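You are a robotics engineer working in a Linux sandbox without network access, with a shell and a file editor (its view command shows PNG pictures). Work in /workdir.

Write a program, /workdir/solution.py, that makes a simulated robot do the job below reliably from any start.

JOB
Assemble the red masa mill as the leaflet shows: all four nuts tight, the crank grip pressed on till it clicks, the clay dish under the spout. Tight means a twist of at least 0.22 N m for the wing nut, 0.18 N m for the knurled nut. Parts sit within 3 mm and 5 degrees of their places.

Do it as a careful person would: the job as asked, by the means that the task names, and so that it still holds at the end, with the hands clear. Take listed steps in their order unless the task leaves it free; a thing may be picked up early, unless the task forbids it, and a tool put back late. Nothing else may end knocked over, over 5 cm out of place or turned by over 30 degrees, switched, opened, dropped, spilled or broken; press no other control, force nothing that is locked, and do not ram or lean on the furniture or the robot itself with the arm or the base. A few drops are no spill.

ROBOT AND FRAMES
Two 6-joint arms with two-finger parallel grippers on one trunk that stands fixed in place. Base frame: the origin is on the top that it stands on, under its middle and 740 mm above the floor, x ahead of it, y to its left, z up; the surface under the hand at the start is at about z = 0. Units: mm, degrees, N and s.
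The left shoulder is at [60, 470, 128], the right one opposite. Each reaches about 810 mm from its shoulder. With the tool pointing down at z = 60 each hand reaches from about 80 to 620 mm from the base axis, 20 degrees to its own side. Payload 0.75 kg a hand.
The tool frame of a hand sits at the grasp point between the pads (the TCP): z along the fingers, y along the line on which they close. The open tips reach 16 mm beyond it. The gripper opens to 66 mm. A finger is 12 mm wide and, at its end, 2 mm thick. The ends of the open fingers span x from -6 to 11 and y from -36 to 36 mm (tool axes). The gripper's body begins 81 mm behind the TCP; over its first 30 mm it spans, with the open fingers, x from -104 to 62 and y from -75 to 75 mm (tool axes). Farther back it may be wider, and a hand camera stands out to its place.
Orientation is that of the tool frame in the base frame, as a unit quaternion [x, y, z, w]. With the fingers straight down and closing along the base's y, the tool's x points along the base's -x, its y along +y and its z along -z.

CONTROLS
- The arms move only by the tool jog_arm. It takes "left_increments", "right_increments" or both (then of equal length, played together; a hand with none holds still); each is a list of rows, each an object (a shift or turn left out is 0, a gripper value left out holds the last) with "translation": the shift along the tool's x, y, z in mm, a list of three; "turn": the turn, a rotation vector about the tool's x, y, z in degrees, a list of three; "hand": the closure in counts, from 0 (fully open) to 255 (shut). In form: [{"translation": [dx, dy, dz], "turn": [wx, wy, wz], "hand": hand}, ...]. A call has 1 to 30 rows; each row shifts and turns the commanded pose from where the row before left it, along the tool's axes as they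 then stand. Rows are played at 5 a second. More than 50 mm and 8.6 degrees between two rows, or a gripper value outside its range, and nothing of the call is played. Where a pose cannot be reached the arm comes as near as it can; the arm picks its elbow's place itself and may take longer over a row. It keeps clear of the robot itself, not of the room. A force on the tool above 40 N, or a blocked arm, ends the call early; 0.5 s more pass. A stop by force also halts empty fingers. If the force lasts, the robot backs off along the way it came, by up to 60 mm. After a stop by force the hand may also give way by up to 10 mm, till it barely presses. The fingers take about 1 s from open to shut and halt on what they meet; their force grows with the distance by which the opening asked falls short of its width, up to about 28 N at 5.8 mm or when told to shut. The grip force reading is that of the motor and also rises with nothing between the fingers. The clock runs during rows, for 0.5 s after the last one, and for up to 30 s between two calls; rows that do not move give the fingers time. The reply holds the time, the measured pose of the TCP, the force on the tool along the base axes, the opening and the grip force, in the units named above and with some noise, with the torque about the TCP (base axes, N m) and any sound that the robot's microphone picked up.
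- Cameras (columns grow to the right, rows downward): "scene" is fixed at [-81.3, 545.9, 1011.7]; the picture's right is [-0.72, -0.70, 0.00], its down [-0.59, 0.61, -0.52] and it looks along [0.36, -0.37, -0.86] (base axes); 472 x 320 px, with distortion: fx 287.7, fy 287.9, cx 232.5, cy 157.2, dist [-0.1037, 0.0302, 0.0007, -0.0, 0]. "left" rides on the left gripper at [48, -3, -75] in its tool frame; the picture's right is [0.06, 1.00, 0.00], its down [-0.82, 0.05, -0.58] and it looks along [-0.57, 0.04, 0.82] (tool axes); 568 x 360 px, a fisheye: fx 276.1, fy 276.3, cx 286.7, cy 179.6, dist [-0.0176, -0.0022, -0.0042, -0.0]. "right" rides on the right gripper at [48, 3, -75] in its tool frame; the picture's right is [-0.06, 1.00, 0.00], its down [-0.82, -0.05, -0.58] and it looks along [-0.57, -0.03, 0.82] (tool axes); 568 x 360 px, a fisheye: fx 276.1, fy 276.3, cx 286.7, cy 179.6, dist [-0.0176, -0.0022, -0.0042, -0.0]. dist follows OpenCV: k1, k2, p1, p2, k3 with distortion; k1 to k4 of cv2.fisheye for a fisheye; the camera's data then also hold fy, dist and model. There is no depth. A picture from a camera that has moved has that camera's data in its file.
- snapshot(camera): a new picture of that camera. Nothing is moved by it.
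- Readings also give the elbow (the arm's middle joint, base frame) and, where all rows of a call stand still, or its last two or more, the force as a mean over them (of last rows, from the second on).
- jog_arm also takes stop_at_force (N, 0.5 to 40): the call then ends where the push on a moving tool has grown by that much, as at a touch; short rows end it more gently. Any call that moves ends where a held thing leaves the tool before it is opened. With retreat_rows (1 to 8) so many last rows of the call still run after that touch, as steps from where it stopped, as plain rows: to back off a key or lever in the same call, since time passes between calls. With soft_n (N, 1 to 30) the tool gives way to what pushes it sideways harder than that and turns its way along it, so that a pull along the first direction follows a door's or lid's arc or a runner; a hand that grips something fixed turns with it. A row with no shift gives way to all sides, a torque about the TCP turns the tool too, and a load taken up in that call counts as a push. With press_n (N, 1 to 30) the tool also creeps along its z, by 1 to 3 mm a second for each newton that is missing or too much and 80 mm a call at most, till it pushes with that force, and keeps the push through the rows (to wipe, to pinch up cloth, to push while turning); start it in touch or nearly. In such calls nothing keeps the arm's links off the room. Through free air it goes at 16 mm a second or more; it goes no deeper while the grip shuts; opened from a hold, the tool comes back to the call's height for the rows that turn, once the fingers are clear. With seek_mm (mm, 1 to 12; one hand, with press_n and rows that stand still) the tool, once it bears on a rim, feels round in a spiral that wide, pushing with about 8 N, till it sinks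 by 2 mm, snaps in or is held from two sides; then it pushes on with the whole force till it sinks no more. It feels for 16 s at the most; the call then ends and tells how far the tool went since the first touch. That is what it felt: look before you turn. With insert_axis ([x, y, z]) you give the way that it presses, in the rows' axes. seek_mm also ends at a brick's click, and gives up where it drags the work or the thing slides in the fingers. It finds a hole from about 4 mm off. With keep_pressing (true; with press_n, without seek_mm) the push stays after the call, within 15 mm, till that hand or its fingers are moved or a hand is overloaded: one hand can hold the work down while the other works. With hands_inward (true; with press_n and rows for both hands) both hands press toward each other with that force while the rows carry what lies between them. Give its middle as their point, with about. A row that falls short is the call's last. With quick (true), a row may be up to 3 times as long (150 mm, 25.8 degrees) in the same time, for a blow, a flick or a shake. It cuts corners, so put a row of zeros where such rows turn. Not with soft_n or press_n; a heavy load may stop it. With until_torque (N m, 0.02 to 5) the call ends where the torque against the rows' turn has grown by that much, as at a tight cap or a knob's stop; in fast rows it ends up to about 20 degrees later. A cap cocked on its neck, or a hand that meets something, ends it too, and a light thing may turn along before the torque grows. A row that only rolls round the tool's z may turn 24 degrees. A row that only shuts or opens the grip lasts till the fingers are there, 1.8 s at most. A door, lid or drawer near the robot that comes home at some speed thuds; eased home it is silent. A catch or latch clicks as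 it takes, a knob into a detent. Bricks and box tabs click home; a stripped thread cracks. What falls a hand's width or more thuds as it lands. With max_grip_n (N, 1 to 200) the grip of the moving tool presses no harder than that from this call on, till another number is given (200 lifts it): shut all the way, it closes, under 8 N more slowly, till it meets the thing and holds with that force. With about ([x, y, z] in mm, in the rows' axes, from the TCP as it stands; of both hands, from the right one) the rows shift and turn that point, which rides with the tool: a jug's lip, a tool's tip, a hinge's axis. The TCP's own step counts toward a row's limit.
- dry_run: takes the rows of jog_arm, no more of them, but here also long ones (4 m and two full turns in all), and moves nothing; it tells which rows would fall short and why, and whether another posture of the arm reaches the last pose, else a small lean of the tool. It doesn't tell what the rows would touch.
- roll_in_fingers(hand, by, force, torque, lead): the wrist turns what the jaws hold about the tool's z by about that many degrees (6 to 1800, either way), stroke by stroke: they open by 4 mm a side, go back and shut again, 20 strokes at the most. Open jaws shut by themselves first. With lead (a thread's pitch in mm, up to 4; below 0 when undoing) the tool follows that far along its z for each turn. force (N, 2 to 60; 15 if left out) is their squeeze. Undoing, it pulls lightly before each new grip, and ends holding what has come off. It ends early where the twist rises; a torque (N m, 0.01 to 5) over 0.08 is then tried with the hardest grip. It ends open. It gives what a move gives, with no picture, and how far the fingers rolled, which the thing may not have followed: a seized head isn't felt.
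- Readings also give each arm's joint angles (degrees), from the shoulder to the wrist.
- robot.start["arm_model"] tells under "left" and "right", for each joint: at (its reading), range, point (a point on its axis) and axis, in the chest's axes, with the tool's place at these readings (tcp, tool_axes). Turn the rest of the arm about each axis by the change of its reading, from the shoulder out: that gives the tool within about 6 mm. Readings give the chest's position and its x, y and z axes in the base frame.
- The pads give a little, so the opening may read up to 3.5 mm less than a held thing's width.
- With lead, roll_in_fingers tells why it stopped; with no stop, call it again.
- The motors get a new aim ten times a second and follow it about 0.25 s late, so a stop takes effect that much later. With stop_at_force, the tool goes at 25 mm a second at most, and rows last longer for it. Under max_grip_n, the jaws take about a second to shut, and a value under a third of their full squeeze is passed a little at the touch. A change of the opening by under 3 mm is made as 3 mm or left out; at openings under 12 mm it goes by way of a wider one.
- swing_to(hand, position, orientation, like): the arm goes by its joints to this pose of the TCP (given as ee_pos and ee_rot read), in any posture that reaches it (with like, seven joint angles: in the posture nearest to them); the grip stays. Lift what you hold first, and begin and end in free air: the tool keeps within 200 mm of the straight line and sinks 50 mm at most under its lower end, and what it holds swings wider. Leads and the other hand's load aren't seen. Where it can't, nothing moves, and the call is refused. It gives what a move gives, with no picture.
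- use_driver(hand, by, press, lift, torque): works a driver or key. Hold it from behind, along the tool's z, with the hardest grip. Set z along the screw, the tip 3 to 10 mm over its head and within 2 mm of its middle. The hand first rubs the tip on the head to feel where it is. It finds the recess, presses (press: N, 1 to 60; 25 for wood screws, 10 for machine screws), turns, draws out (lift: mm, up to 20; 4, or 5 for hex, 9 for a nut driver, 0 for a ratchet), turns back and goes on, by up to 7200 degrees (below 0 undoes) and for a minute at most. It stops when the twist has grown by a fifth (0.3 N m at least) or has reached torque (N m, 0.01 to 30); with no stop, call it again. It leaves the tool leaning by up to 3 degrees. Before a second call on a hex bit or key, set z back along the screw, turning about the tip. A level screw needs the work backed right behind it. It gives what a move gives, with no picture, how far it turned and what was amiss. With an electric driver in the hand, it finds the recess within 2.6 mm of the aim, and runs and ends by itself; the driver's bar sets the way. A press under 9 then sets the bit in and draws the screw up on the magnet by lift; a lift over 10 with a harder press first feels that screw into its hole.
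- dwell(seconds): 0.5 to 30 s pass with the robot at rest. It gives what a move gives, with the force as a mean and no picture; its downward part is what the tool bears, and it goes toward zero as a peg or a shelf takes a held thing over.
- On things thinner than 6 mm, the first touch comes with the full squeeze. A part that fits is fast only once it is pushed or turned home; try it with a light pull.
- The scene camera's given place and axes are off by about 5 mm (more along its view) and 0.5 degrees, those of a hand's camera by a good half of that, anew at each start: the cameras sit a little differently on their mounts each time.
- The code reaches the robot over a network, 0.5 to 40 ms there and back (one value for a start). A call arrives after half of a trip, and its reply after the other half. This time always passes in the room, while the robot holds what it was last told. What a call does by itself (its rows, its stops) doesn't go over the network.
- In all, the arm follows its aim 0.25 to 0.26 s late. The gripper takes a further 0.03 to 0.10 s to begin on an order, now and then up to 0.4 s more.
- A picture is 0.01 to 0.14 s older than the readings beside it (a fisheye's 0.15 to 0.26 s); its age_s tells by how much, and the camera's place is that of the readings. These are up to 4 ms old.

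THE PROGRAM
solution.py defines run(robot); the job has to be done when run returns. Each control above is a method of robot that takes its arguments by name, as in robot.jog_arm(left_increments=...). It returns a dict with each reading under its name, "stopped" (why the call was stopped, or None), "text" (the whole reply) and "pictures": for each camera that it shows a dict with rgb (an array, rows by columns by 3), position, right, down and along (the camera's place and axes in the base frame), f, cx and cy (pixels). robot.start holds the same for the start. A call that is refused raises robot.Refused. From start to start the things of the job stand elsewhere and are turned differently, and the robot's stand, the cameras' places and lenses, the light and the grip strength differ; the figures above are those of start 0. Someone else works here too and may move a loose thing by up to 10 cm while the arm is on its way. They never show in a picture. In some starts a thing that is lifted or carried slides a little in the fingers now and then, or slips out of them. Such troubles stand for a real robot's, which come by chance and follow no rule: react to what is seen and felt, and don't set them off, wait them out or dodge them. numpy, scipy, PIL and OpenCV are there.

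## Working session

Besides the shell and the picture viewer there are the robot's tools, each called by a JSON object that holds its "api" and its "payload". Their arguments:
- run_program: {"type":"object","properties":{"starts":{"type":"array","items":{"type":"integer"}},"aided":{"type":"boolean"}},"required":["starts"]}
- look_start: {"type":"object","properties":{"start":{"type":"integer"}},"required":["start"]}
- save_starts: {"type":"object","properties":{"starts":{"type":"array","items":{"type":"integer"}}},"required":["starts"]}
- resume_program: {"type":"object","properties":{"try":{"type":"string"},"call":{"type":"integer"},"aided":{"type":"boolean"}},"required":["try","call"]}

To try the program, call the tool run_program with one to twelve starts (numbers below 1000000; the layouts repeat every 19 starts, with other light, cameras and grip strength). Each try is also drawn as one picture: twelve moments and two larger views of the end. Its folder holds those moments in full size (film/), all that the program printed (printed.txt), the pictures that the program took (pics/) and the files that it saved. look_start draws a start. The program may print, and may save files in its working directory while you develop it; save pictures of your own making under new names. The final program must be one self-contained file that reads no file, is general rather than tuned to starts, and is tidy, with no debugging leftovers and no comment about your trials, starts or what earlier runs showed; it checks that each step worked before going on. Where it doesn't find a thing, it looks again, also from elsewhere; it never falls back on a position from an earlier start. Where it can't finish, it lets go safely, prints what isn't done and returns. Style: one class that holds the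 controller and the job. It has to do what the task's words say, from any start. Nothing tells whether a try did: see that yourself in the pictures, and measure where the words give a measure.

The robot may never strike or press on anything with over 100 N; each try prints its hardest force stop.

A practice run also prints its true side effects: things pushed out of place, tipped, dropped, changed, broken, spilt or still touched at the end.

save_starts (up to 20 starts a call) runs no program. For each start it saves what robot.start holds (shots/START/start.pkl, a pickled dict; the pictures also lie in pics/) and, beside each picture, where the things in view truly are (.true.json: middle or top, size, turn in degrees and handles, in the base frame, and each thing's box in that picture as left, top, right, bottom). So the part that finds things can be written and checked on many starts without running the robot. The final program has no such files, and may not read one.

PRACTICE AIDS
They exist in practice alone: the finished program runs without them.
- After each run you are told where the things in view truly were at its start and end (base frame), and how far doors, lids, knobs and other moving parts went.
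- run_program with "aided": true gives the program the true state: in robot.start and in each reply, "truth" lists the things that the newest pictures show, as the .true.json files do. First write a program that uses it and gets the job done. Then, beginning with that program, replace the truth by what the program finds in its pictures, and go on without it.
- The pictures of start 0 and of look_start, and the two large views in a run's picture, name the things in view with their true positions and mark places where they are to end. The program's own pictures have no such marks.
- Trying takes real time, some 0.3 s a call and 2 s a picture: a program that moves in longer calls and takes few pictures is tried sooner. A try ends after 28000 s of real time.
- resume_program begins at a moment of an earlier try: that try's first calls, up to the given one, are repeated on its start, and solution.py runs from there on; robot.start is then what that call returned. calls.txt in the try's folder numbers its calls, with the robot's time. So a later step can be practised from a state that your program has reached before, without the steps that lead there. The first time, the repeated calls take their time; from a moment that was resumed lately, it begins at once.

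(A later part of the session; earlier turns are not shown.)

```bash
cd /workdir; sed -n 480,900p src/g_job.py
```

```text
            best = max(fits, key=lambda fit: fit.support, default=None)
            if best and best.support > 0.45:
                place = view.eye() @ best.place
                self.believe(self.mill, upright(*place[:2, 3], 0, yaw_of(place)), spread(20, 20, 0.01, 0.01, 0.01, 4))
                self.belief.update(self.dependence(view, self.mill), *best.evidence(inverse(view.eye()) @ self.mill.place))
                return
        raise Trouble('the mill is not in sight')

    def calibrate(self, snapshots):
        """Finds each arm's joint and camera errors from pictures of the mill, which is bolted down."""
        looks = {self.left: [(260, 35, 25, 40), (260, -20, 30, -45), (250, 10, 0, 85), (250, 10, 5, -80), (280, 15, 42, 0),
                             (230, 20, 0, 0)],
                 self.right: [(340, 0, 35, 0), (320, -25, 40, 35), (320, 20, 40, -40), (330, 0, 35, 80), (330, 0, 35, -80),
                              (400, -5, 45, 0)]}
        for arm in self.arms:
            self.park(self.other(arm))
            for distance, turn, lean, roll in looks[arm]:
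                snapshot = self.photograph(arm, carry(self.mill.place, (0, 0, 80)), distance, turn, (lean, lean + 8), roll)
                if snapshot:
                    snapshots.append(snapshot)
                    self.learn_from_mill(snapshot)
        for share in (0.5, 0.3):
            self.doubt_arms(share)
            self.belief.reset((self.mill, 'place'), spread(3, 3, 0.01, 0.01, 0.01, 0.5))
            for arm in self.arms:
                for snapshot in [snapshot for snapshot in snapshots if snapshot[1] is arm][:3]:
                    self.learn_mount(snapshot)
            seen = [snapshot[1] for snapshot in snapshots if self.learn_from_mill(snapshot)]
        if min(seen.count(arm) for arm in self.arms) < 4:
            raise Trouble('the mill does not show clearly enough')
        self.doubt_arms(0)
        self.belief.reset((self.mill, 'place'), np.zeros((6, 6)))

    def get_ready(self):
        for arm in self.arms:
            self.take_over(arm)
        self.doubt_arms(1)
        snapshots = self.survey()
        for arm in self.arms:
            self.learn_mount(next(snapshot for snapshot in snapshots if snapshot[1] is arm))
        self.find_mill(snapshots)
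        self.calibrate(snapshots)
        self.search(snapshots, [thing for thing in self.things[1:] if not thing.stand], *TABLE)
        self.floor = 0

    # Choosing grips ----------------------------------------------------------------------------

    def strain(self, arm, obstacles, tool, width):
        """What speaks against a tool pose: little room and awkward joints. Infinite where it cannot be."""
        joints = arm.joints_for(tool, 4)
        gap = 0 if joints is None else self.hand_gap(arm, obstacles, joints, width, 3, 12)
        if gap < 2.5:
            return np.inf
        return 250 / gap ** 2 - 1.7 + (joints[3] / 70) ** 2 + (joints[5] / 130) ** 4 + (37 / joints[2]) ** 4 + (22 / joints[4]) ** 4

    def approach(self, obstacles, thing, place, final):
        """The shift that frees a thing from a place: up, over all that is beside it and through it, or out from under the spout."""
        if final and thing.name == 'dish':
            return self.mill.place[:3, :3] @ (-62, 0, ROOMY + 3)
        points = np.vstack([carry(place, thing.fine), place[:3, 3]])
        beside = cKDTree(points[:, :2]).query(obstacles.data[:, :2], distance_upper_bound=12)[0] < 12
        return UP * (max(obstacles.data[beside & (obstacles.data[:, 2] < 260), 2].max(initial=0) - place[2, 3], 0) + ROOMY)

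    def landing(self, arm, obstacles, tool, width, approach, drop):
        """The strain of setting a thing down, and how far above its goal it has to be let go."""
        if arm.joints_for(shifted(tool, approach)) is None:
            return np.inf, 0
        worst, best = 0, (np.inf, 0)
        for distance in np.r_[np.arange(0, drop + 1, 4), np.arange(drop + 6, np.linalg.norm(approach), 8)][::-1]:
            worst = max(worst, self.strain(arm, obstacles, shifted(tool, distance * unit(approach)), width + 7))
            if worst == np.inf:
                break
            best = min(best, (worst + distance / 4, distance)) if distance <= drop else best
        return best

    def choose(self, arm, thing, start, goals, final, limit):
        """The best way, if any costs less than a limit, for an arm to take a thing from its start to one of the goals."""
        obstacles, best, landings = self.obstacles(arm, [thing, self.other(arm)]), Way(limit), {}
        approach, lift = self.approach(obstacles, thing, goals[0], final), self.approach(obstacles, thing, start, False) + 12 * UP
        takes = [(grip.cost + self.strain(arm, obstacles, start @ grip.tool, grip.width + 12), grip)
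                 for grip in thing.grips if grip.cost < limit]
        for cost, grip in sorted(takes, key=lambda take: take[0]):
            if cost >= best.cost:
                break
            if arm.joints_for(shifted(start @ grip.tool, lift), 4) is None:
                continue
            way = best
            for goal in goals:
                key = np.round(goal @ grip.tool + 1e-4, 2).tobytes()
                if key not in landings:
                    landings[key] = self.landing(arm, obstacles, goal @ grip.tool, grip.width, approach, thing.drop * final)
                way = min(way, Way(cost + landings[key][0], arm, thing, grip, start, goal, approach, landings[key][1], final))
            if way is not best and self.way_out(arm, obstacles, arm.joints_for(start @ grip.tool), grip.width + 12) is not None:
                best = way
        return best

    def seat_of(self, thing, height=0):
        """Where a part belongs, or a place straight over that."""
        return self.named[thing.onto].place @ thing.seat @ upright(0, 0, height, thing.turn)

    @staticmethod
    def lying(thing):
        """Where a thing lies, taken as resting squarely on its support; a round one as not turned about its axis."""
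        rest = min(thing.poses, key=lambda rest: abs(tilt_of(rest) - tilt_of(thing.place)))
        yaw = heading(thing.place[:3, 2]) + 90 if on_its_side(rest) else yaw_of(thing.place) * bool(thing.period)
        return upright(*thing.place[:2, 3], thing.stand[1][2, 3] if thing.stand else thing.rest, yaw) @ rest

    def squared(self, thing):
        """The same at the height at which it was seen, which makes up for the arm's own error."""
        return pose(thing.place[:3, 3], self.lying(thing)[:3, :3])

    @staticmethod
    def ease(arm, grips, spot):
        """The cost of the first grip from above that an arm can reach on a thing at a spot."""
        return next((grip.cost for grip in grips
                     if spot[2] @ grip.tool[:, 2] < -0.4 and arm.joints_for(spot @ grip.tool, 5) is not None), np.inf)

    def restaging(self, arm, thing, rest, goals, best):
        """A better way, if there is one, by which an arm first puts a thing in a resting pose on a free spot.

        From there the left hand has to get it to one of the goals, or from its side to its feet. With no goals it stays."""
        obstacles, start, spots = self.obstacles(arm, [thing, self.other(arm)]), self.lying(thing), []
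        takes = [grip for grip in thing.grips if self.strain(arm, obstacles, start @ grip.tool, grip.width + 12) < 30]
        centred = shifted(rest, -carry(rest, thing.coarse).mean(0) * (1, 1, 0))
        period, step = (360, 40) if on_its_side(rest) else (thing.period, 20)
        for x, y, yaw in itertools.product(range(200, 330, step), range(-160, 340, step), range(0, period or 1, 30) if takes else ()):
            spot = upright(x, y, 0, yaw) @ centred
            room = self.room(obstacles, carry(spot, thing.coarse), 50).min()
            if room > (12 if goals else CROWDED):
                cost = self.ease(arm, takes if thing.period else thing.grips, spot) + self.ease(self.left, thing.grips, spot)
                spots.append((cost - room / 10 + np.hypot(x - 250, y) / 100, spot))
        for _, spot in sorted(spots, key=lambda spot: spot[0])[:60:3]:
            way = self.choose(arm, thing, start, [spun(spot, turn) for turn in ((0,) if thing.period else ROUND)], False, best.cost - 4)
            if way.arm and goals:
                final = thing.name == 'spindle' or not on_its_side(rest)
                ends = goals if final else [upright(*spot[:2, 3], 0, turn) for turn in ROUND]
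                onward = self.choose(self.left, thing, spot, ends, final, best.cost - way.cost - 3)
                way = dataclasses.replace(way, cost=way.cost + onward.cost + 3) if onward.arm else onward
            if way.arm:
                best = way
                if best.cost < 12 + thing.drop / 4 + min(grip.cost for grip in takes) + 10 * on_its_side(rest):
                    break
        return best

    def clearing(self, thing):
        """The best way to take a loose neighbour away from a part that the fingers cannot get at."""
        surface = cKDTree(carry(thing.place, thing.fine))
        gaps = {near: surface.query(carry(near.place, near.fine))[0].min() for near in self.things[2:]
                if near is not thing and near.place is not None and not near.seated and not near.stand}
        for near, arm in itertools.product(sorted(gaps, key=gaps.get), self.arms):
            if gaps[near] < CROWDED and (way := self.restaging(arm, near, near.poses[0], [], Way(np.inf))).arm:
                return way
        raise Trouble(f'no hand can bring the {thing.name} to its place')

    def plan(self, thing):
        """The best way to bring a part to its seat: by either hand, or by way of a better spot on the table."""
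        thing.turn = 0
        goals, best = [spun(self.seat_of(thing, thing.perch), turn) for turn in thing.turns], Way(np.inf)
        if thing.name == 'crank':
            goals = [min(goals, key=lambda goal: abs(yaw_of(inverse(self.mill.place @ CRANK_PLACE) @ goal)))]
        for arm, handicap in zip(self.arms, (0, 3)):
            if best.cost > 8 + best.drop / 4 and (tilt_of(thing.place) < 30 or thing.name == 'spindle'):
                way = self.choose(arm, thing, self.lying(thing), goals, True, np.inf)
                best = min(best, dataclasses.replace(way, cost=way.cost + handicap))
        for arm in self.arms:
            if best.final and best.cost > 12 + best.drop / 4 and thing.name != 'spindle':
                best = self.restaging(arm, thing, thing.poses[0], goals, best)
        for arm in self.arms:
            if best.arm is None and tilt_of(thing.place) > 30:
                best = self.restaging(arm, thing, min(thing.poses, key=lambda rest: abs(rest[2, 2])), goals, best)
        if best.arm is None:
            return self.clearing(thing)
        thing.turn = yaw_of(inverse(self.seat_of(thing)) @ best.goal) * best.final
        return best

    # Taking ------------------------------------------------------------------------------------

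    def steer(self, arm, point, target, within, tries=6):
        """Corrects with few joints until this point of the tool is close to a target, or is held up far from it."""
        for _ in range(tries):
            at = carry(arm.tool(), point)
            miss = np.linalg.norm((target - at) * (1, 1, 0.5))
            if miss < within:
                break
            turns = np.linalg.pinv(arm.levers(arm.joints, at).T * (1, 1, 0.3, 0, 1, 0)) @ (target - at)
            self.glide(arm, [arm.joints + turns * (1, 1, 0.3, 0, 1, 0)], 3, rest=1)
            if miss > 3 and np.linalg.norm(carry(arm.tool(), point) - at) < 0.3:
                return self.take_over(arm)

    def settle(self, arm, tool, point, within=0.5, tries=6):
        """Moves to a pose, with most care for this point of the tool."""
        if span(arm.tool(), tool) > 3:
            self.slide(arm, tool, 6, rest=1)
        self.steer(arm, point, carry(tool, point), within, tries)

    def orient(self, view, thing, fit, turns, beyond=0):
        """Turns the belief about a thing to where its edges beyond a radius match the picture best."""
        scores, hiders, doubt = {}, self.hiders(view, thing), spread(0.2, 0.2, 0.2, 0.05, 0.05, 0.05)
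        for turn in turns:
            place = spun(fit.place, turn)
            points, tangents = view.visible(thing.shape, place, hiders)
            far = np.hypot(*points.T[:2]) >= beyond
            if far.sum() >= 12:
                scores[turn] = view.refine(points[far], tangents[far], place, place, doubt, (3, 2.5)).support
        best = max(scores, key=lambda turn: sum(score * np.exp(-(turn - at) ** 2 / 2) for at, score in scores.items()), default=0)
        thing.place = spun(thing.place, yaw_of(inverse(thing.where()) @ view.eye() @ spun(fit.place, best)))

    def sight(self, arm, thing):
        """A close look at a thing on the table; True if it is about where it was believed to be."""
        view = self.view(self.snapshot(arm))
        self.put(thing, self.squared(thing))
        fit = self.locate(view, thing)
        if fit and thing.name in ('grinding plate', 'worm') and not on_its_side(thing.place):
            self.orient(view, thing, fit, range(-45, 45, 3))
            self.put(thing, thing.place)
            self.locate(view, thing)
        return bool(fit)

    def hover(self, arm, tool, width):
        """A pose on the way in to a tool pose, from which the camera sees what the fingers will meet."""
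        obstacles = self.obstacles(arm)
        out = self.way_out(arm, obstacles, arm.joints_for(tool, 0), width)
        if not out:
            raise Trouble(f'the {arm.side} hand finds no way in')
        last = arm.tool(out[-1])
        farther = shifted(tool, 42 * unit(last[:3, 3] - tool[:3, 3]))
        joints = arm.joints_for(farther)
        return farther if len(out) < 7 and joints is not None and self.hand_gap(arm, obstacles, joints, width) > ROOMY else last

    def close_in(self, arm, tool, width):
        """From the hover over a thing: goes in and shuts the fingers on it; on a flat one, with the tips on the table."""
        self.settle(arm, shifted(tool, 14 * unit(arm.tool()[:3, 3] - tool[:3, 3])), PINCH[:3, 3], 1.5)
        self.settle(arm, tool, PINCH[:3, 3], 0.9, 14)
        if carry(tool, FINGER)[:, 2].min() < 3.5:
            self.slide(arm, raised(tool, -4.5), 3, rest=1, lead=np.zeros(6))
        self.set_fingers(arm, 0)
        if not -5 < arm.width - width < 4 or arm.width < 0.5:
            raise Trouble(f'the {arm.side} fingers closed to {arm.width} mm, not to {width} mm')

    def allow_for_slip(self, views, thing):
        """If a held part shows poorly, tries out how it may have slid down and swung between the fingers."""
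        tool, hiders = thing.holder.tool(), [self.hiders(view, thing) for view in views]

        def rating(place):
            fits = [view.fit(thing.shape, inverse(view.eye()) @ tool @ place, IN_HAND, others, 2) for view, others in zip(views, hiders)]
            return np.mean([fit.support for fit in fits if fit] or [0])

        if (unmoved := rating(thing.place)) < 0.42:
            places = [PINCH @ pose((0, 0, 0), rotation((0, swing * DEG, 0))) @ pose(-slide * tool[2, :3] * (1, 0, 1))
                      @ inverse(PINCH) @ thing.place for slide in range(-5, 21, 5) for swing in range(-21, 22, 7)]
            place = max(places, key=rating)
            if rating(place) > max(unmoved + 0.12, 0.4):
                self.believe(thing, place, 2 * IN_HAND, thing.holder)

    def draw_out(self, arm, dish):
        """A dish that stands under the spout has to come out to the front before it can be lifted."""
        x, y, _ = carry(inverse(self.mill.place), dish.where()[:3, 3])
        if -175 < x < 0 and abs(y) < 100:
            for shift in (5 * UP, self.mill.place[:3, 0] * (-182 - x)):
                self.slide(arm, shifted(arm.tool(), shift), 6)

    def grasp(self, thing, way):
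        """Takes hold of a thing, lifts it a little and looks how it is held."""
        arm, tool = way.arm, self.squared(thing) @ way.grip.tool
        self.close_in(arm, tool, way.grip.width)
        off = inverse(arm.tool()) @ tool
        self.believe(thing, pose(off[:3, 3] * (1, 0, 1), off[:3, :3]) @ inverse(way.grip.tool), IN_HAND, arm)
        thing.stand, thing.rest = None, 0
        if thing.name == 'dish':
            self.draw_out(arm, thing)
        self.slide(arm, raised(arm.tool(), 24), 6, rest=2)
        view = self.view(self.snapshot(arm))
        self.allow_for_slip([view], thing)
        if not self.locate(view, thing, FAINT):
            raise Trouble(f'the {thing.name} does not show in the hand')

    def let_go(self, arm, thing, place, doubt):
        self.set_fingers(arm, min(arm.width + 8, OPEN))
        self.believe(thing, place, doubt)
        arm.sag[1] = min(arm.sag[1], 0.2)

    def set_down(self, arm, thing, spot):
        self.travel(arm, raised(spot, 24) @ inverse(thing.place))
        self.look([arm], [thing])
        self.slide(arm, raised(spot, -1) @ inverse(thing.place), 5, rest=1, lead=np.zeros(6))
        self.let_go(arm, thing, spot, resting(spot, ON_TABLE))
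        thing.rest = carry(spot, thing.fine)[:, 2].min()
        self.leave(arm)

    def find(self, arm, thing):
        """Looks again for a thing that is not where it was: first around there, then all over the table."""
        sought = self.named[thing.stand[0]] if thing.stand else thing
        if thing.place is not None:
            spot = thing.where()[:3, 3] * (1, 1, 0)
            snapshots = [self.photograph(arm, spot, 290, turn) for turn in (-20, 20)]
            if not self.search([snapshot for snapshot in snapshots if snapshot], [sought], spot[:2] - 180, spot[:2] + 180):
                return
        if self.search(self.survey(), [sought], *TABLE):
            raise Trouble(f'the {thing.name} is nowhere to be seen')

    def take(self, way):
        """Goes for a thing, which ends in the hand unless it has been moved."""
        arm, thing, width = way.arm, way.thing, way.grip.width + 12
        thing.way = way
        self.park(self.other(arm))
        self.travel(arm, self.hover(arm, way.start @ way.grip.tool, width), width, rest=2)
        if not self.sight(arm, thing):
            thing.misses += (thing.place[:3, 3],)
            self.find(arm, thing)
        elif span(way.start, self.lying(thing)) < 35:
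            self.grasp(thing, way)

    def fetch(self, thing):
        """Gets a part into the hand that will fit it. A grip that came to nothing before is taken less readily."""
        if thing.way and not thing.holder:
            thing.grips = [grip._replace(cost=grip.cost + 2 * (span(grip.tool, thing.way.grip.tool) < 100)) for grip in thing.grips]
        for _ in range(10):
            for arm in self.arms:
                if arm.load and not arm.load.way.final:
                    self.set_down(arm, arm.load, arm.load.way.goal)
            if thing.holder:
                return thing.holder
            if thing.place is None:
                self.find(self.left, thing)
            self.take(self.plan(thing))
        raise Trouble(f'the {thing.name} does not stay where it is seen')

    # Fitting -----------------------------------------------------------------------------------

    def offset(self, thing):
        """A part's place as seen from its seat."""
        return inverse(self.seat_of(thing)) @ thing.where()

    def watch(self, arm, thing):
        """Sends the free hand to where its camera sees a held part from the side as it goes to its seat."""
        holder, lookouts = thing.holder, []
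        places = [self.seat_of(thing, height) for height in (0, *thing.gates)]
        tools = [place @ inverse(thing.place) for place in places]
        postures = [holder.joints_for(tool, 0) for tool in tools]
        obstacles = self.obstacles(arm, more=[holder.cloud(joints) for joints in postures if joints is not None])
        target = np.mean([carry(place, thing.coarse.mean(0)) for place in places], axis=0)
        if thing.name != 'dish':
            target = (target + carry(self.mill.place, (0, 0, 150))) / 2
        for distance, turn, lean in itertools.product((230, 260, 290, 340, 400), (0, 20, -20, 40, -40), (45, 35, 25)):
            tool = self.viewpoint(arm, target, distance, self.bearing(arm, target) + turn, lean)
            joints = arm.joints_for(tool, 6)
            if joints is not None and self.hand_gap(arm, obstacles, joints, OPEN, 8) > ROOMY + 8:
                eye = carry(inverse(tools[-1]) @ tool, arm.mount[:3, 3])
                hidden = hand_shape(round(holder.width)).hides(carry(thing.place, thing.coarse), eye).mean()
                lookouts.append((4 * hidden + distance / 100 + abs(turn) / 50 - lean / 40, tool))
        if not lookouts:
            raise Trouble(f'the {arm.side} hand has no room to watch from')
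        self.travel(arm, min(lookouts, key=lambda lookout: lookout[0])[1], OPEN)

    def check_hold(self, arm, thing):
        """Looks with both hands at the mill and at the held part, which may have shifted in the fingers."""
        views = [self.view(self.snapshot(each)) for each in (arm, self.other(arm))]
        crank = self.named['crank']
        base = crank if crank.seated and thing.onto != 'mill' else self.named[thing.onto]
        self.belief.loosen((arm, 'bias'), spread(0.3, 0.3, 0.3, 0.05, 0.05, 0.05))
        if base is not self.mill:
            self.belief.loosen((base, 'place'), spread(0.6, 0.6, 0.2, 0.4, 0.4, 1) if base is crank else spread(0.1, 0.1, 0.1, 0.15, 0.15, 1))
        for known, view in itertools.product(dict.fromkeys([self.mill, base]), views):
            self.locate(view, known)
        if base is crank:
            self.align_spindle()
        self.allow_for_slip(views, thing)
        for shift, least in ((0.3, 0.33), (2.5, FAINT)):
            self.belief.loosen((thing, 'place'), shift ** 2 * spread(1, 1, 1, 1.7, 1.7, 1.7))
            near, far = (self.locate(view, thing, least) for view in views)
            if far and thing.name == 'upper plate':
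                self.orient(views[1], thing, far, np.arange(-6, 6.1, 0.5), beyond=75)
            if near:
                return
        if not far:
            raise Trouble(f'the {thing.name} does not show in the hand')

    def align_spindle(self):
        """The spindle has play in its bushes; it runs from the lower one through the hub of the crank."""
        spindle = self.named['spindle']
        seat = self.seat_of(spindle)
        axis = unit(carry(self.named['crank'].place, (0, 0, 7)) - seat[:3, 3])
        spindle.place = pose(seat[:3, 3], rotation(np.cross(seat[:3, 2], axis)) @ seat[:3, :3])

    def carrying(self, thing, height, aside=(0, 0, 0)):
        """The tool pose that holds a part at a height over its seat, shifted aside (mm) and turned (degrees)."""
        return self.seat_of(thing, height) @ upright(*aside[:2], 0, aside[2]) @ inverse(thing.place)

    def hold_over(self, arm, thing, height, within=0.5, aside=(0, 0, 0)):
        self.settle(arm, self.carrying(thing, height, aside), thing.place[:3, 3], within)

    def lower(self, arm, thing, height, pace=4, aside=(0, 0, 0)):
        """Lowers a held part towards a height over its seat, and returns the height that it gets to."""
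        self.slide(arm, self.carrying(thing, height, aside), pace, rest=1, lead=np.zeros(6))
        return self.offset(thing)[2, 3]

    def rub(self, arm, thing, height, radius, aside, trim):
        """Like lower, for a part that is held up: it first goes round in a circle under a light push, twisting to and fro.

        The trim gathers by how much the soft arm has to be led for the part to stay in touch and around the spot."""
        held = self.offset(thing)[2, 3]
        circle = [radius * direction(36 * i) + 1.8 * (-1) ** i * UP for i in range(11)] + [0]
        tools = [self.carrying(thing, max(height, held - 5) + trim[2], aside + trim * (1, 1, 0) + each) for each in circle]
        way = [arm.joints_for(tool, 0) for tool in tools]
        if all(joints is not None for joints in way):
            self.glide(arm, way, 7, 1, arm.lead_for(-3 * UP, thing.where()[:3, 3]), (1, 0, 1, 1, 1, 1))
            self.belief.loosen((thing, 'place'), spread(0.3, 0.3, 1.2, 0.8, 0.8, 0.5))
            off = self.offset(thing)[:3, 3] - (*aside[:2], held)
            trim[:] = np.clip(trim - (0.4 * off[0], 0.4 * off[1], max(off[2] - 0.3, 0)), (-2, -2, -6), 2)
        return self.lower(arm, thing, height, aside=aside)

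    def descend(self, arm, thing, height):
        """Lowers a held part in stages, stops where it stays held up, and returns the height that it gets to."""
        now = self.offset(thing)[2, 3]
        for stage in np.linspace(now, height, int(abs(now - height) // 14) + 2)[1:]:
            now = self.lower(arm, thing, stage, 6)
            if now > stage + 6:
                now = self.rub(arm, thing, stage, 1, np.zeros(3), np.zeros(3))
            if now > stage + 4:
                return self.lower(arm, thing, now - 1)
        return now
```

```bash
cd /workdir; sed -n 900,1321p src/g_job.py; cat tools/exp.py; cat tools/build.py
```

```text
        return now

    def enter(self, arm, thing, gate):
        """Feels a held part into a narrow fit, trying farther and farther from where the cameras put it.

        A part that only crept down is looked at again, as it may have slid up in the fingers instead."""
        trim = np.zeros(3)
        for attempt in range(9):
            aside = 0.8 * np.sqrt(attempt) * direction(137.5 * attempt) + UP * 1.2 * wrap(attempt, 3) * bool(thing.period)
            self.hold_over(arm, thing, gate + 5, 1.0)
            self.check_hold(arm, thing)
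            self.hold_over(arm, thing, gate + 4, aside=aside)
            heights = [self.lower(arm, thing, gate - 7, aside=aside)]
            for radius in (1, -2, 2, -3.2):
                if heights[-1] > gate - 3 - (radius == 1):
                    heights.append(self.rub(arm, thing, gate - 7, radius, aside, trim))
            if len(heights) > 2 and gate - 3 >= heights[-1] > heights[-2] - 2:
                self.check_hold(arm, thing)
            if self.offset(thing)[2, 3] <= gate - 3:
                return
            self.lower(arm, thing, gate + 4, aside=aside)
        raise Trouble(f'the {thing.name} does not go in')

    def insert(self, arm, thing):
        """Takes a held part down to where it is let go; if it sticks on the way, it enters its last fit anew."""
        goal, gates = thing.way.drop or thing.perch - 2, thing.gates
        if not gates:
            self.descend(arm, thing, goal + 35)
            self.check_hold(arm, thing)
        for slack in (6, 7.5, 9, 10.5):
            for gate in gates:
                self.enter(arm, thing, gate)
            if thing.onto == 'crank' and self.descend(arm, thing, 4) < 11:
                self.swing_crank(arm)
            if self.descend(arm, thing, goal) < goal + slack:
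                if not gates:   # no narrow fit has centred it
                    self.steer(arm, thing.place[:3, 3], self.seat_of(thing, goal)[:3, 3], 0.5, 10)
                return
            gates = gates[-1:]
        raise Trouble(f'the {thing.name} sticks above its seat')

    def bring(self, arm, thing):
        goal = shifted(self.seat_of(thing, thing.perch), thing.way.approach)
        tool = goal @ inverse(thing.place)
        self.travel(arm, goal @ thing.way.grip.tool if arm.joints_for(tool, 0) is None else tool)
        self.watch(self.other(arm), thing)
        self.check_hold(arm, thing)

    def ratings(self, views, thing, heights):
        """How well the views bear out that a part sits at each of these heights over its seat."""
        for view in views:
            self.locate(view, self.mill)
        fits = [[view.fit(thing.shape, inverse(view.eye()) @ self.seat_of(thing, height), spread(1, 1, 1.5, 1.5, 1.5, 3),
                          self.hiders(view, thing), 2) for view in views] for height in heights]
        return np.array([max([fit.support for fit in row if fit], default=0) for row in fits])

    def inspect(self, thing):
        """Makes sure that a part that was let go has come to rest on its seat, and is neither hung up over it nor gone."""
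        heights = list(range(round(thing.perch), round(max(thing.perch, thing.way.drop)) + 13, 6))
        heights += [gate for gate in thing.gates if gate > heights[-1] + 3]
        ratings = np.zeros(len(heights))
        for turn in (None, 25, -25):
            snapshots = map(self.snapshot, self.arms) if turn is None else [self.photograph(self.left, thing.place[:3, 3], 220, turn)]
            views = [self.view(snapshot) for snapshot in snapshots if snapshot]
            ratings = np.maximum(ratings, self.ratings(views, thing, heights))
            if ratings[0] > max(0.3, ratings.max() - 0.1):
                break
        else:
            self.put(thing, self.seat_of(thing, heights[ratings.argmax()]) if ratings.max() > 0.35 else None)
            self.unseat(thing)
        if thing.leeway is not None:
            self.belief.loosen((thing, 'place'), thing.leeway)
            for view in views:
                self.locate(view, thing)
        if np.linalg.norm(self.offset(thing)[:2, 3]) > thing.allowance:
            self.unseat(thing)

    @staticmethod
    def unseat(thing):
        """A part that has missed its seat has to be taken again from where it is."""
        thing.seated, thing.rest = False, 0 if thing.place is None else thing.place[2, 3]
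        raise Trouble(f'the {thing.name} has not come to rest on its seat')

    def fit(self, thing):
        """Takes a part to its seat from above, unless it has been let go there, and looks how it sits."""
        if not thing.seated:
            arm = self.fetch(thing)
            self.bring(arm, thing)
            self.insert(arm, thing)
            self.let_go(arm, thing, self.seat_of(thing, thing.perch), SEATED)
            thing.seated = True
            self.leave(arm)
        self.inspect(thing)

    def place_dish(self, dish):
        """Takes the dish in under the spout from the front, just clear of the table, and shifts it till it stands right."""
        if dish.seated:
            return self.inspect(dish)
        arm, aside = self.fetch(dish), np.zeros(3)
        self.bring(arm, dish)
        for shift in (dish.way.approach * (0.8, 0.8, 0), 0):
            self.settle(arm, shifted(self.seat_of(dish, 5), shift) @ inverse(dish.place), dish.place[:3, 3], 1.5)
        self.belief.loosen((arm, 'bias'), spread(2, 2, 1, 0.2, 0.2, 0.2))
        for attempt in range(10):
            if attempt:
                self.set_fingers(arm, 0)
                self.believe(dish, inverse(arm.tool()) @ dish.place, IN_HAND, arm)
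                self.hold_over(arm, dish, 4, 1, aside)
            self.check_hold(arm, dish)
            self.hold_over(arm, dish, 0.5, aside=aside)
            self.let_go(arm, dish, self.seat_of(dish), spread(3, 3, 0.3, 0.2, 0.2, 0))
            self.look([self.other(arm), arm], [self.mill, dish])
            error = self.offset(dish)[:3, 3] * (1, 1, 0)
            if np.linalg.norm(error) < 1.4 + 0.1 * attempt:
                break
            aside = np.clip(aside - 0.4 * error, -4, 4)
        dish.seated = True
        self.set_fingers(arm, 18)
        self.leave(arm)
        self.inspect(dish)

    # Screwing ----------------------------------------------------------------------------------

    def wrench_posture(self, arm, nut, point, width, stroke):
        """The joints at which a stroke of the wrist around a point can begin, with the hand as upright as may be."""
        obstacles, best = self.obstacles(arm, [nut]), (np.inf, None)
        for lean, azimuth in [(0, 0), *itertools.product(range(4, 25, 4), range(0, 360, 15))]:
            joints = arm.joints_for(pose(point, tool_axes(azimuth, lean)) @ pose(-TIP), 1)
            if joints is not None and lean / 4 < best[0]:
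                rolls = [np.r_[joints[:5], roll] for roll in range(-170, 171, 10)]
                gaps = np.array([self.hand_gap(arm, obstacles, each, width, 4, 12) for each in rolls])
                for end in range(stroke // 10, len(rolls)):
                    cost = lean / 4 + 100 / max(gaps[end - stroke // 10:end + 1].min(), 0.1) ** 2 + (45 / joints[2]) ** 4
                    best = min(best, (cost, rolls[end]), key=lambda option: option[0])
        if best[0] > 15:
            raise Trouble(f'there is no room to turn the {nut.name}')
        return best[1]

    def roll(self, arm, end, width=None, shift=(0, 0, 0), **options):
        """Turns the wrist to an angle; True if the torque stopped it.

        With a width the fingers are set to it first. Without one they grip the work and turn about their own middle."""
        pivot, step = (PINCH, 8.4) if width is None else (np.eye(4), 24)
        first = arm.aim + np.r_[np.linalg.solve(arm.levers(arm.joints, arm.tool()[:3, 3])[:3].T, shift), 0, 0, 0]
        count = int(abs(end - first[5]) // step) + 1
        rows = [] if width is None else [{'hand': closure(width)}] + self.rows(arm, [first])
        rows += [{'turn': [0, 0, (first[5] - end) / count]}] * count
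        reply = self.order('jog_arm', **{arm.side + '_increments': rows}, about=pivot[:3, 3].tolist(), **options)
        stopped = reply['stopped'] or ''
        aim = arm.solve(spun(arm.forward(first) @ pivot, first[5] - (arm.joints[5] if stopped else end)) @ inverse(pivot))
        if aim is None or 'force' in stopped or 'out of reach' in reply['text']:
            self.take_over(arm)
            raise Trouble(f'the {arm.side} hand is held up as it turns')
        arm.aim = aim
        if stopped:
            self.take_over(arm, aim)
        return 'torque' in stopped

    def twist(self, arm):
        """The torque with which the hand turns clockwise about its own axis."""
        return np.dot(self.reply[arm.side + '_wrist_torque'], -arm.tool()[:3, 2])

    def stroke(self, arm, end, torque, width=None):
        """Turns clockwise to an angle of the wrist and returns the highest twist; ends early at a torque or a slip."""
        careful, peak = 0, 0
        for _ in range(40):
            if careful:
                self.roll(arm, max(arm.aim[5] - 4, end), width)
                careful -= self.twist(arm) < torque / 2
            elif self.roll(arm, end, width, until_torque=0.7 * torque):
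                careful = 5
            peak = max(peak, self.twist(arm))
            if peak >= torque or self.twist(arm) < peak - 0.15 or arm.width < 8 or arm.aim[5] < end + 3:
                break
        return peak

    def aim_at(self, arm, nut):
        """Looks where a nut is before the fingers, and how its wings are turned if it has any."""
        self.belief.loosen((arm, 'bias'), spread(0.4, 0.4, 0.3, 0.05, 0.05, 0.05))
        view = self.view(self.snapshot(arm))
        self.locate(view, self.mill)
        if nut.period:
            into, doubt = inverse(view.eye()), spread(1.2, 1.2, 2.5, 0.3, 0.3, 8)
            fits = [view.fit(nut.shape, into @ spun(nut.place, turn), doubt, self.hiders(view, nut), 2) for turn in range(0, 180, 15)]
            best = max(filter(None, fits), key=lambda fit: fit.support, default=None)
            if best and best.support > 0.3:
                self.believe(nut, upright(*nut.place[:3, 3], yaw_of(view.eye() @ best.place)), spread(0.4, 0.4, 2, 0.3, 0.3, 5))
                self.locate(view, nut)

    def straddle(self, arm, nut, point):
        """Puts the open fingers around a nut, and returns the posture from which strokes begin."""
        posture = self.wrench_posture(arm, nut, point, 42, 220)
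        tool = arm.tool(posture)
        self.travel(arm, tool @ pose((0, 0, -26)), 42, rest=2)
        self.aim_at(arm, nut)
        self.settle(arm, tool, TIP, 0.8, 10)
        self.take_over(arm)
        return posture

    def wind_back(self, arm, nut, posture, point):
        """Opens the fingers and turns them back till they are beside a nut's wings again."""
        wings = heading(inverse(arm.tool(posture))[:3, :3] @ nut.place[:3, 0])
        self.roll(arm, posture[5] - max(wrap(wings - 80, 180) + 80, 0), 42, 0.6 * (point - carry(arm.tool(), TIP)))

    def follow(self, arm, nut, slack):
        """After a stroke a wing nut is half a turn lower, and trails the fingers by their slack and the wrist's give."""
        nut.perch = max(nut.perch - 0.5, 0)
        wings = heading(arm.tool()[:3, :3] @ direction(-slack - 40 * self.twist(arm)))
        nut.place = upright(*self.seat_of(nut, nut.perch)[:3, 3], wings)

    def run_down(self, nut):
        """Turns a wing nut most of the way down by half turns, with the half-open fingers as two pins.

        Fingers that start to jam on the wings are eased back, taken out and set around the nut afresh."""
        arm, point, posture = self.left, self.seat_of(nut, 11)[:3, 3], None
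        self.park(self.right)
        while nut.perch > 0.5:
            if posture is None:
                posture = self.straddle(arm, nut, point)
            depth = np.interp(nut.perch, (3.5, 5.5), (2, 0))
            self.wind_back(arm, nut, posture, point + depth * arm.tool(posture)[:3, 2])
            twist = self.stroke(arm, posture[5] - 215, 0.2, 18)
            self.follow(arm, nut, 35)
            if twist > 0.16 or np.linalg.norm(self.reply[arm.side + '_force']) > 17:
                self.take_over(arm)
                self.roll(arm, min(arm.joints[5] + 25, posture[5]), 18)
                self.take_over(arm)
                self.set_fingers(arm, 42)
                self.leave(arm)
                posture = None
        if posture is not None:
            self.set_fingers(arm, 42)
            self.leave(arm)

    def pinch_hub(self, arm, point):
        """Shuts the fingers on a wing nut's hub: higher up if they catch on the plate, lower down if they pass over the hub."""
        for _ in range(4):
            self.set_fingers(arm, 22)
            self.steer(arm, PINCH[:3, 3], point, 0.8)
            self.set_fingers(arm, 0)
            if 11 < arm.width < 16:
                return True
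            point = point + UP * (2 if arm.width > 11 else -2)
        return False

    def tighten_wing_nut(self, nut, give):
        """Turns a wing nut by its hub till it stands a firm twist, having given way by no more than an angle."""
        arm, point = self.left, self.seat_of(nut, 11)[:3, 3]
        posture = self.straddle(arm, nut, point)
        for _ in range(14):
            self.wind_back(arm, nut, posture, point)
            first, twist = arm.joints[5], 0
            if self.pinch_hub(arm, point - 3.5 * UP):
                twist = self.stroke(arm, posture[5] - 215, 0.5)
                self.follow(arm, nut, 5)
            held, firm = 11 < arm.width < 17, twist > 0.45 and first - arm.joints[5] < give
            self.take_over(arm)
            if not held:
                posture = self.straddle(arm, nut, point)
                continue
            self.set_fingers(arm, 42)
            if firm:
                return self.leave(arm)
            self.glide(arm, [np.r_[posture[:5], arm.joints[5]]], 4, rest=1)
            self.aim_at(arm, nut)
        raise Trouble('a wing nut does not get tight')

    # The crank ---------------------------------------------------------------------------------

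    def find_crank(self, arms):
        """Looks where the crank points, which a touch may have changed."""
        crank = self.named['crank']
        self.belief.loosen((crank, 'place'), spread(0.3, 0.3, 0.5, 1, 1, 4))
        if crank not in self.look(arms, [self.mill, crank]):
            raise Trouble('the crank is not in sight')

    def swing_crank(self, arm):
        """With a hand on the peg, brings the crank level and into the leaflet's direction."""
        crank, goal, axes = self.named['crank'], self.mill.place @ CRANK_PLACE, arm.tool()[:3, :3]
        hold, level = carry(inverse(arm.tool()) @ crank.place, PEG), upright(*goal[:3, 3], yaw_of(crank.place))
        for share in np.linspace(0, 1, int(abs(yaw_of(inverse(level) @ goal)) // 8) + 2):
            self.slide(arm, pose(carry(between(level, goal, share), PEG), axes) @ pose(-hold), 6)
        self.steer(arm, hold, carry(goal, PEG), 1.5)
        self.believe(crank, goal, SEATED)

    def take_crank(self, arm):
        """Takes the crank's peg from the side."""
        crank, obstacles = self.named['crank'], self.obstacles(arm)
        tools = [pose(carry(crank.place, PEG), tool_axes(yaw_of(self.mill.place @ CRANK_PLACE) + turn, lean)) @ inverse(PINCH)
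                 for turn in (0, -10, -20) for lean in (-55, -60)]
        tool = min(tools, key=lambda tool: self.strain(arm, obstacles, tool, 21))
        self.travel(arm, self.hover(arm, tool, 21), 21, rest=2)
        self.find_crank([arm])
        self.close_in(arm, pose(carry(crank.place, PEG), tool[:3, :3]) @ inverse(PINCH), 7)
        self.swing_crank(arm)
        self.take_over(arm)

    def tighten_knurled_nut(self, nut):
        """The right hand keeps the spindle from turning, by the crank, while the left one screws the nut down.

        The nut is tight once a second firm stroke in a row hardly turns it, or the fingers keep slipping at that twist."""
        arm, firm, tight = self.left, 0, False
        self.fit(nut)
        self.park(arm)
        self.take_crank(self.right)
        posture = self.straddle(arm, nut, self.seat_of(nut, nut.perch + 8)[:3, 3])
        for _ in range(22):
            point = self.seat_of(nut, nut.perch + 8)[:3, 3]
            self.roll(arm, posture[5], 40, 0.6 * (point - carry(arm.tool(), TIP)))
            self.settle(arm, pose(point, arm.tool(posture)[:3, :3]) @ inverse(PINCH), PINCH[:3, 3], 1.5)
            self.take_over(arm, arm.idle_aim() + arm.lead_for(-3 * UP, point))
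            self.set_fingers(arm, 0)
            if not 22 < arm.width < 30:
                raise Trouble('the knurled nut is not between the fingers')
            first = arm.joints[5]
            firm = firm + 1 if self.stroke(arm, posture[5] - 215, 0.33) > 0.27 and 22 < arm.width < 27.6 else 0
            tight = firm >= (2 if first - arm.joints[5] < 60 else 4)
            self.take_over(arm)
            nut.perch = max(nut.perch - 0.5, 0)
            self.believe(nut, self.seat_of(nut, nut.perch), SEATED)
            if tight:
                break
        for each, width in ((arm, 40), (self.right, 21)):
            self.set_fingers(each, width)
            self.leave(each)
        if not tight:
            raise Trouble('the knurled nut does not get tight')
        self.find_crank(self.arms)

    def press_grip(self, grip):
        """Pushes on the crank grip with shut fingers, harder and harder, till it snaps on."""
        corner, options = np.array([9.0, 0, 16]), []
        for arm, lean in itertools.product(self.arms, range(10, 46, 5)):
            top = carry(grip.place, (0, 0, 42))
            tool = pose(top, tool_axes(self.bearing(arm, top), lean)) @ pose(-corner)
            options.append((lean / 10 + self.strain(arm, self.obstacles(arm, self.arms), raised(tool, 22), 0), arm, tool))
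        _, arm, tool = min(options, key=lambda option: option[0])
        self.park(self.other(arm))
        self.travel(arm, raised(tool, 22), 0, rest=2)
        self.belief.loosen((grip, 'place'), spread(2, 2, 0.5, 0.5, 0.5, 0))
        self.look([arm], [self.mill, grip])
        self.settle(arm, pose(carry(grip.place, (0, 0, 45)), tool[:3, :3]) @ pose(-corner), corner, 1)
        self.take_over(arm)
        aims, top = [arm.aim], carry(self.mill.place @ CRANK_PLACE, PEG)
        while 'snap' not in self.heard and self.reply[arm.side + '_force'][2] < 32 and len(aims) < 12:
            at = carry(arm.tool(), corner)
            levers = arm.levers(arm.joints, at).T * (1, 1, 1, 0, 1, 0)
            aims.append(arm.aim + arm.lead_for(-4 * UP, at) + np.linalg.pinv(levers) @ np.clip((top - at) * (0.6, 0.6, 0), -2, 2))
            self.play(arm, aims[-1:], rest=2)
        self.play(arm, aims[::-1])
        self.slide(arm, raised(arm.tool(), 22), 6)
        if 'snap' not in self.heard:
            raise Trouble('the crank grip does not click')

    # The job -----------------------------------------------------------------------------------

    def wriggle(self, arm, angle):
        """Rolls a hand that touches a wing nut, if there is room, to free a finger that has caught on a wing."""
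        others = self.obstacles(arm, [thing for thing in self.things if thing.name == 'wing nut'])
        way = [arm.joints + (0, 0, 0, 0, 0, share * angle) for share in (0.5, 1)]
        if (self.hand_gap(arm, self.obstacles(arm), arm.joints, arm.width) < 2 and abs(way[-1][5]) < 172
                and min(self.hand_gap(arm, others, joints, arm.width) for joints in way) > 2.5):
            self.glide(arm, way, 15, rest=1, lead=np.zeros(6))
            self.take_over(arm)

    def recover(self, attempt, giving_up=False):
        """After trouble: learns whether a part is still held, and gets both hands out into the open."""
        for arm in self.arms:
            self.take_over(arm)
            thing = arm.load
            if thing and (arm.width < 0.5 or abs(arm.width - thing.way.grip.width) > 6):
                thing.seated = thing.way.final and np.linalg.norm(self.offset(thing)[:2, 3]) < 10
                self.believe(thing, self.seat_of(thing, thing.perch) if thing.seated else None, SEATED)
            if not arm.load:
                if attempt > 1:
                    self.wriggle(arm, 25 if attempt % 4 > 1 else -25)
                self.set_fingers(arm, min(arm.width + 10, OPEN))
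            self.leave(arm)
            if arm.load and (giving_up or attempt % 2 == 0 and thing.name != 'spindle' and thing.way.start[2, 3] < 45):
                self.set_down(arm, thing, thing.way.start)

    def persist(self, title, step, attempts=12):
        """Tries a step several times; True once it has worked."""
        for attempt in range(attempts):
            try:
                if attempt:
                    self.recover(attempt)
                step()
                return True
            except Exception as trouble:
                print(f'Trouble with {title}: {trouble}')
        return False

    def steps(self):
        """The job in the order of the leaflet."""
        nuts = [thing for thing in self.things if thing.name == 'wing nut']
        yield 'finding the mill and its parts', self.get_ready
        for thing in self.things[2:-1]:
            yield f'fitting the {thing.name}', functools.partial(self.fit, thing)
            if thing is nuts[-1]:
                # All three go most of the way down first, so that the plate stays level; then twice round.
                for nut in nuts:
                    yield 'running the wing nuts down', functools.partial(self.run_down, nut)
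                for give, nut in itertools.product((360, 55), nuts):
                    yield 'tightening the wing nuts', functools.partial(self.tighten_wing_nut, nut, give)
            elif thing.name == 'knurled nut':
                yield 'tightening the knurled nut', functools.partial(self.tighten_knurled_nut, thing)
            elif thing.name == 'crank grip':
                yield 'pressing the crank grip on', functools.partial(self.press_grip, thing)
        yield 'putting the dish under the spout', functools.partial(self.place_dish, self.things[-1])
        yield 'taking the hands away', lambda: [self.park(arm) for arm in self.arms]

    def run(self):
        steps = list(self.steps())
        while steps and self.persist(*steps[0]):
            steps.pop(0)
        if steps:
            self.persist('letting go', lambda: self.recover(1, giving_up=True), 4)
            self.persist(*steps[-1], 4)
            print('Not done:', '; '.join(dict.fromkeys(title for title, _ in steps)))
        else:
            print('The mill is assembled.')
exec(open('/workdir/tools/devjob.py').read())
import glob,re
def start_no(): return int(re.search(r'start(\d+)',os.getcwd()).group(1))
def describe(T):
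    z=T[:3,2]; lean=np.degrees(np.arccos(-z[2])); return '%s%.0f@%.0f'%('-' if T[2,0]>0.01 else '',lean,heading(z) if lean>1 else heading(-T[:3,0]))
def guard(f):
    def run(robot):
        box={}
        try: f(robot,box)
        except Exception:
            traceback.print_exc(file=sys.stdout,limit=-2)
            if 's' in box: vars(box['s']).pop('roll',0); save(box['s'],'fail.pkl')
        if 's' in box: pickle.dump(box['s'].moves,open('moves.pkl','wb'))
    return run
def tw(p): t=to_twist(p); return np.r_[t[:3],t[3:]/DEG].round(1)
def take(s,arm,th,goals,drop=0):
    for _ in range(3):
        start=s.lying(th); c,grip,goal,d=s.choose(arm,th,start,goals,drop)
        s.say(th.name,arm.side,'cost %.1f'%c,describe(start@grip),'->',describe(goal@grip),'drop',d)
        s.travel(arm,s.hover(arm,start@grip,th.width+12),th.width+12,rest=2)
        if not s.sight(arm,th): raise Trouble('not seen')
        s.say(' seen',tw(inverse(start)@th.place))
        if span(start,s.lying(th))<35: break
    s.grasp(arm,th,grip); s.say(' held w %.1f'%arm.width,tw(grip@th.place))
    return goal,d

def begin(robot,box,path=None):
    s=box['s']=Dev.resume(robot,path or f'/workdir/v/found{start_no()}.pkl'); s.floor=0; s.keep=True
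    if not getattr(s,'newmill',0): s.mill.place=raised(s.mill.place,-2); s.newmill=1
    if path is None:
        for a in s.arms: a.sag=np.zeros(6)
    return s

def take_part(s,arm,th):
    th.turn=0; base=s.seat_of(th)
    goal,d=take(s,arm,th,[spun(base,t) for t in th.turns],th.drop)
    th.turn=yaw_of(inverse(base)@goal); th.stand=None; th.let=d
    return d
def F(s,arm): return np.array(s.reply[arm.side+'_force'])
def bring(s,arm,th):
    rise=s.headroom(s.obstacles(arm),th,s.seat_of(th))
    s.travel(arm,s.seat_of(th,rise)@inverse(th.place)); s.watch(s.other(arm)); s.say('rise %.0f'%rise,s.check_hold(arm,th),tw(s.offset(th)))
def gate(s,arm,th,g):
    s.hold_over(arm,th,g+5,1.0); ok=s.check_hold(arm,th); s.hold_over(arm,th,g+3); s.say('gate',g,ok,tw(s.offset(th)),F(s,arm))
    h=s.lower(arm,th,g-6); s.say(' ->',tw(s.offset(th)),F(s,arm)); return h<g-2.5
def seat(s,arm,th,d=0):
    s.lower(arm,th,d-2 if d==0 else d,6); s.say('seat',tw(s.offset(th)),F(s,arm))
    s.let_go(arm,th,s.seat_of(th),spread(.5,.5,1,.3,.3,2)); s.say('let go',arm.width)
def truth(s,name):
    t=s.robot.truth.get(name); return t and {k:v for k,v in t.items() if k in('middle','turn','turned','tilt','turn_deg')}
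def load_view(s,path):
    import json
    p=json.load(open(path[:-4]+'.json')); p['rgb']=cv2.imread(path)[:,:,::-1]
    arm=s.left if 'left' in path.split('/')[-1] else s.right
    reading=camera_pose(p)@inverse(arm.given_mount); j=arm.solve(reading)
    return s.view((p,arm,j,arm.width)),j

def tr(s,name,cam='right',high=True):
    r=s.robot.snapshot(camera=cam)
    return [(t['centre'],t['yaw'],t['tilt'],t['foot_top_z']) for t in r['truth'] if t['name']==name and (not high or t['centre'][2]>50)]
def TQ(s,arm): return np.array(s.reply[arm.side+'_wrist_torque'])

WANT={'bronze bush':49,'mill spindle':49,'masa wiper':63,'grinding plate':81,'feed worm':105,'ring gasket':90,'upper plate':94,'corn hopper':104,'bearing bridge':180,'nylon bush':180,'mill crank':203.5,'crank washer':218,'knurled nut':221,'crank grip':211.5,'clay dish':0,'wing nut':104}
def verdict(s):
    for cam in ('left','right','scene'): s.robot.snapshot(camera=cam)
    bad=[]
    for n,t in s.robot.truth.items():
        k=n.rstrip('012')
        if k not in WANT: continue
        c=np.array(t['centre'][:2])-(395,90); r=np.hypot(*c)
        off={'upper plate':abs(r-12.5),'mill crank':abs(r-54.5),'crank grip':abs(r-111),'wing nut':abs(r-86.5),'clay dish':np.hypot(*(c+(120,0)))}.get(k,r)
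        if off>3 or abs(t['foot_top_z'][0]-WANT[k])>2.5 or t['tilt']>3 or (k=='mill crank' and abs(t['yaw']+90)>5): bad.append((n,t['centre'],t['foot_top_z'][0],t['tilt'],t['yaw']))
    return bad
def quiet(f):
    def run(robot):
        import contextlib
        box={}
        with open('out.txt','w',buffering=1) as o, contextlib.redirect_stdout(o):
            try:
                f(robot,box)
                if 'truth' in robot.start: print('VERDICT',verdict(box['s']))
            except Exception:
                traceback.print_exc(file=sys.stdout,limit=-4)
                if 's' in box: save(box['s'],'fail.pkl')
        L=open('out.txt').read().split('\n'); print(sum('Trouble' in l for l in L),'troubles;',' / '.join(l[:110] for l in L[-3:]))
    return run
import glob,sys
src=''.join(open(f).read() for f in sorted(glob.glob('/workdir/src/*.py')))
if sys.argv[1]=='tidy':
    out=src+'\n\ndef run(robot):\n    MillAssembler(robot).run()\n'
else:
    dev=open('/workdir/tools/devjob.py').read().split('\n',3)[3].replace('verbose=True; keep=True','verbose=True; keep=False')
    out=("import os; os.environ['OPENBLAS_NUM_THREADS']='1'; os.environ['OMP_NUM_THREADS']='1'\n"+src+
     '\n\nimport pickle,sys,time,traceback,contextlib\ncv2.setNumThreads(0)\nnp.set_printoptions(precision=2,suppress=True,linewidth=220)\n'+dev+'''
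def run(robot):
    with open('out.txt','w',buffering=1) as o, contextlib.redirect_stdout(o):
        s=Dev(robot); s.run()
    L=open('out.txt').read().split('\\n'); print(sum('Trouble' in l for l in L),'troubles;',L[-2][:110])
''')
open('/workdir/solution.py','w').write(out)
```

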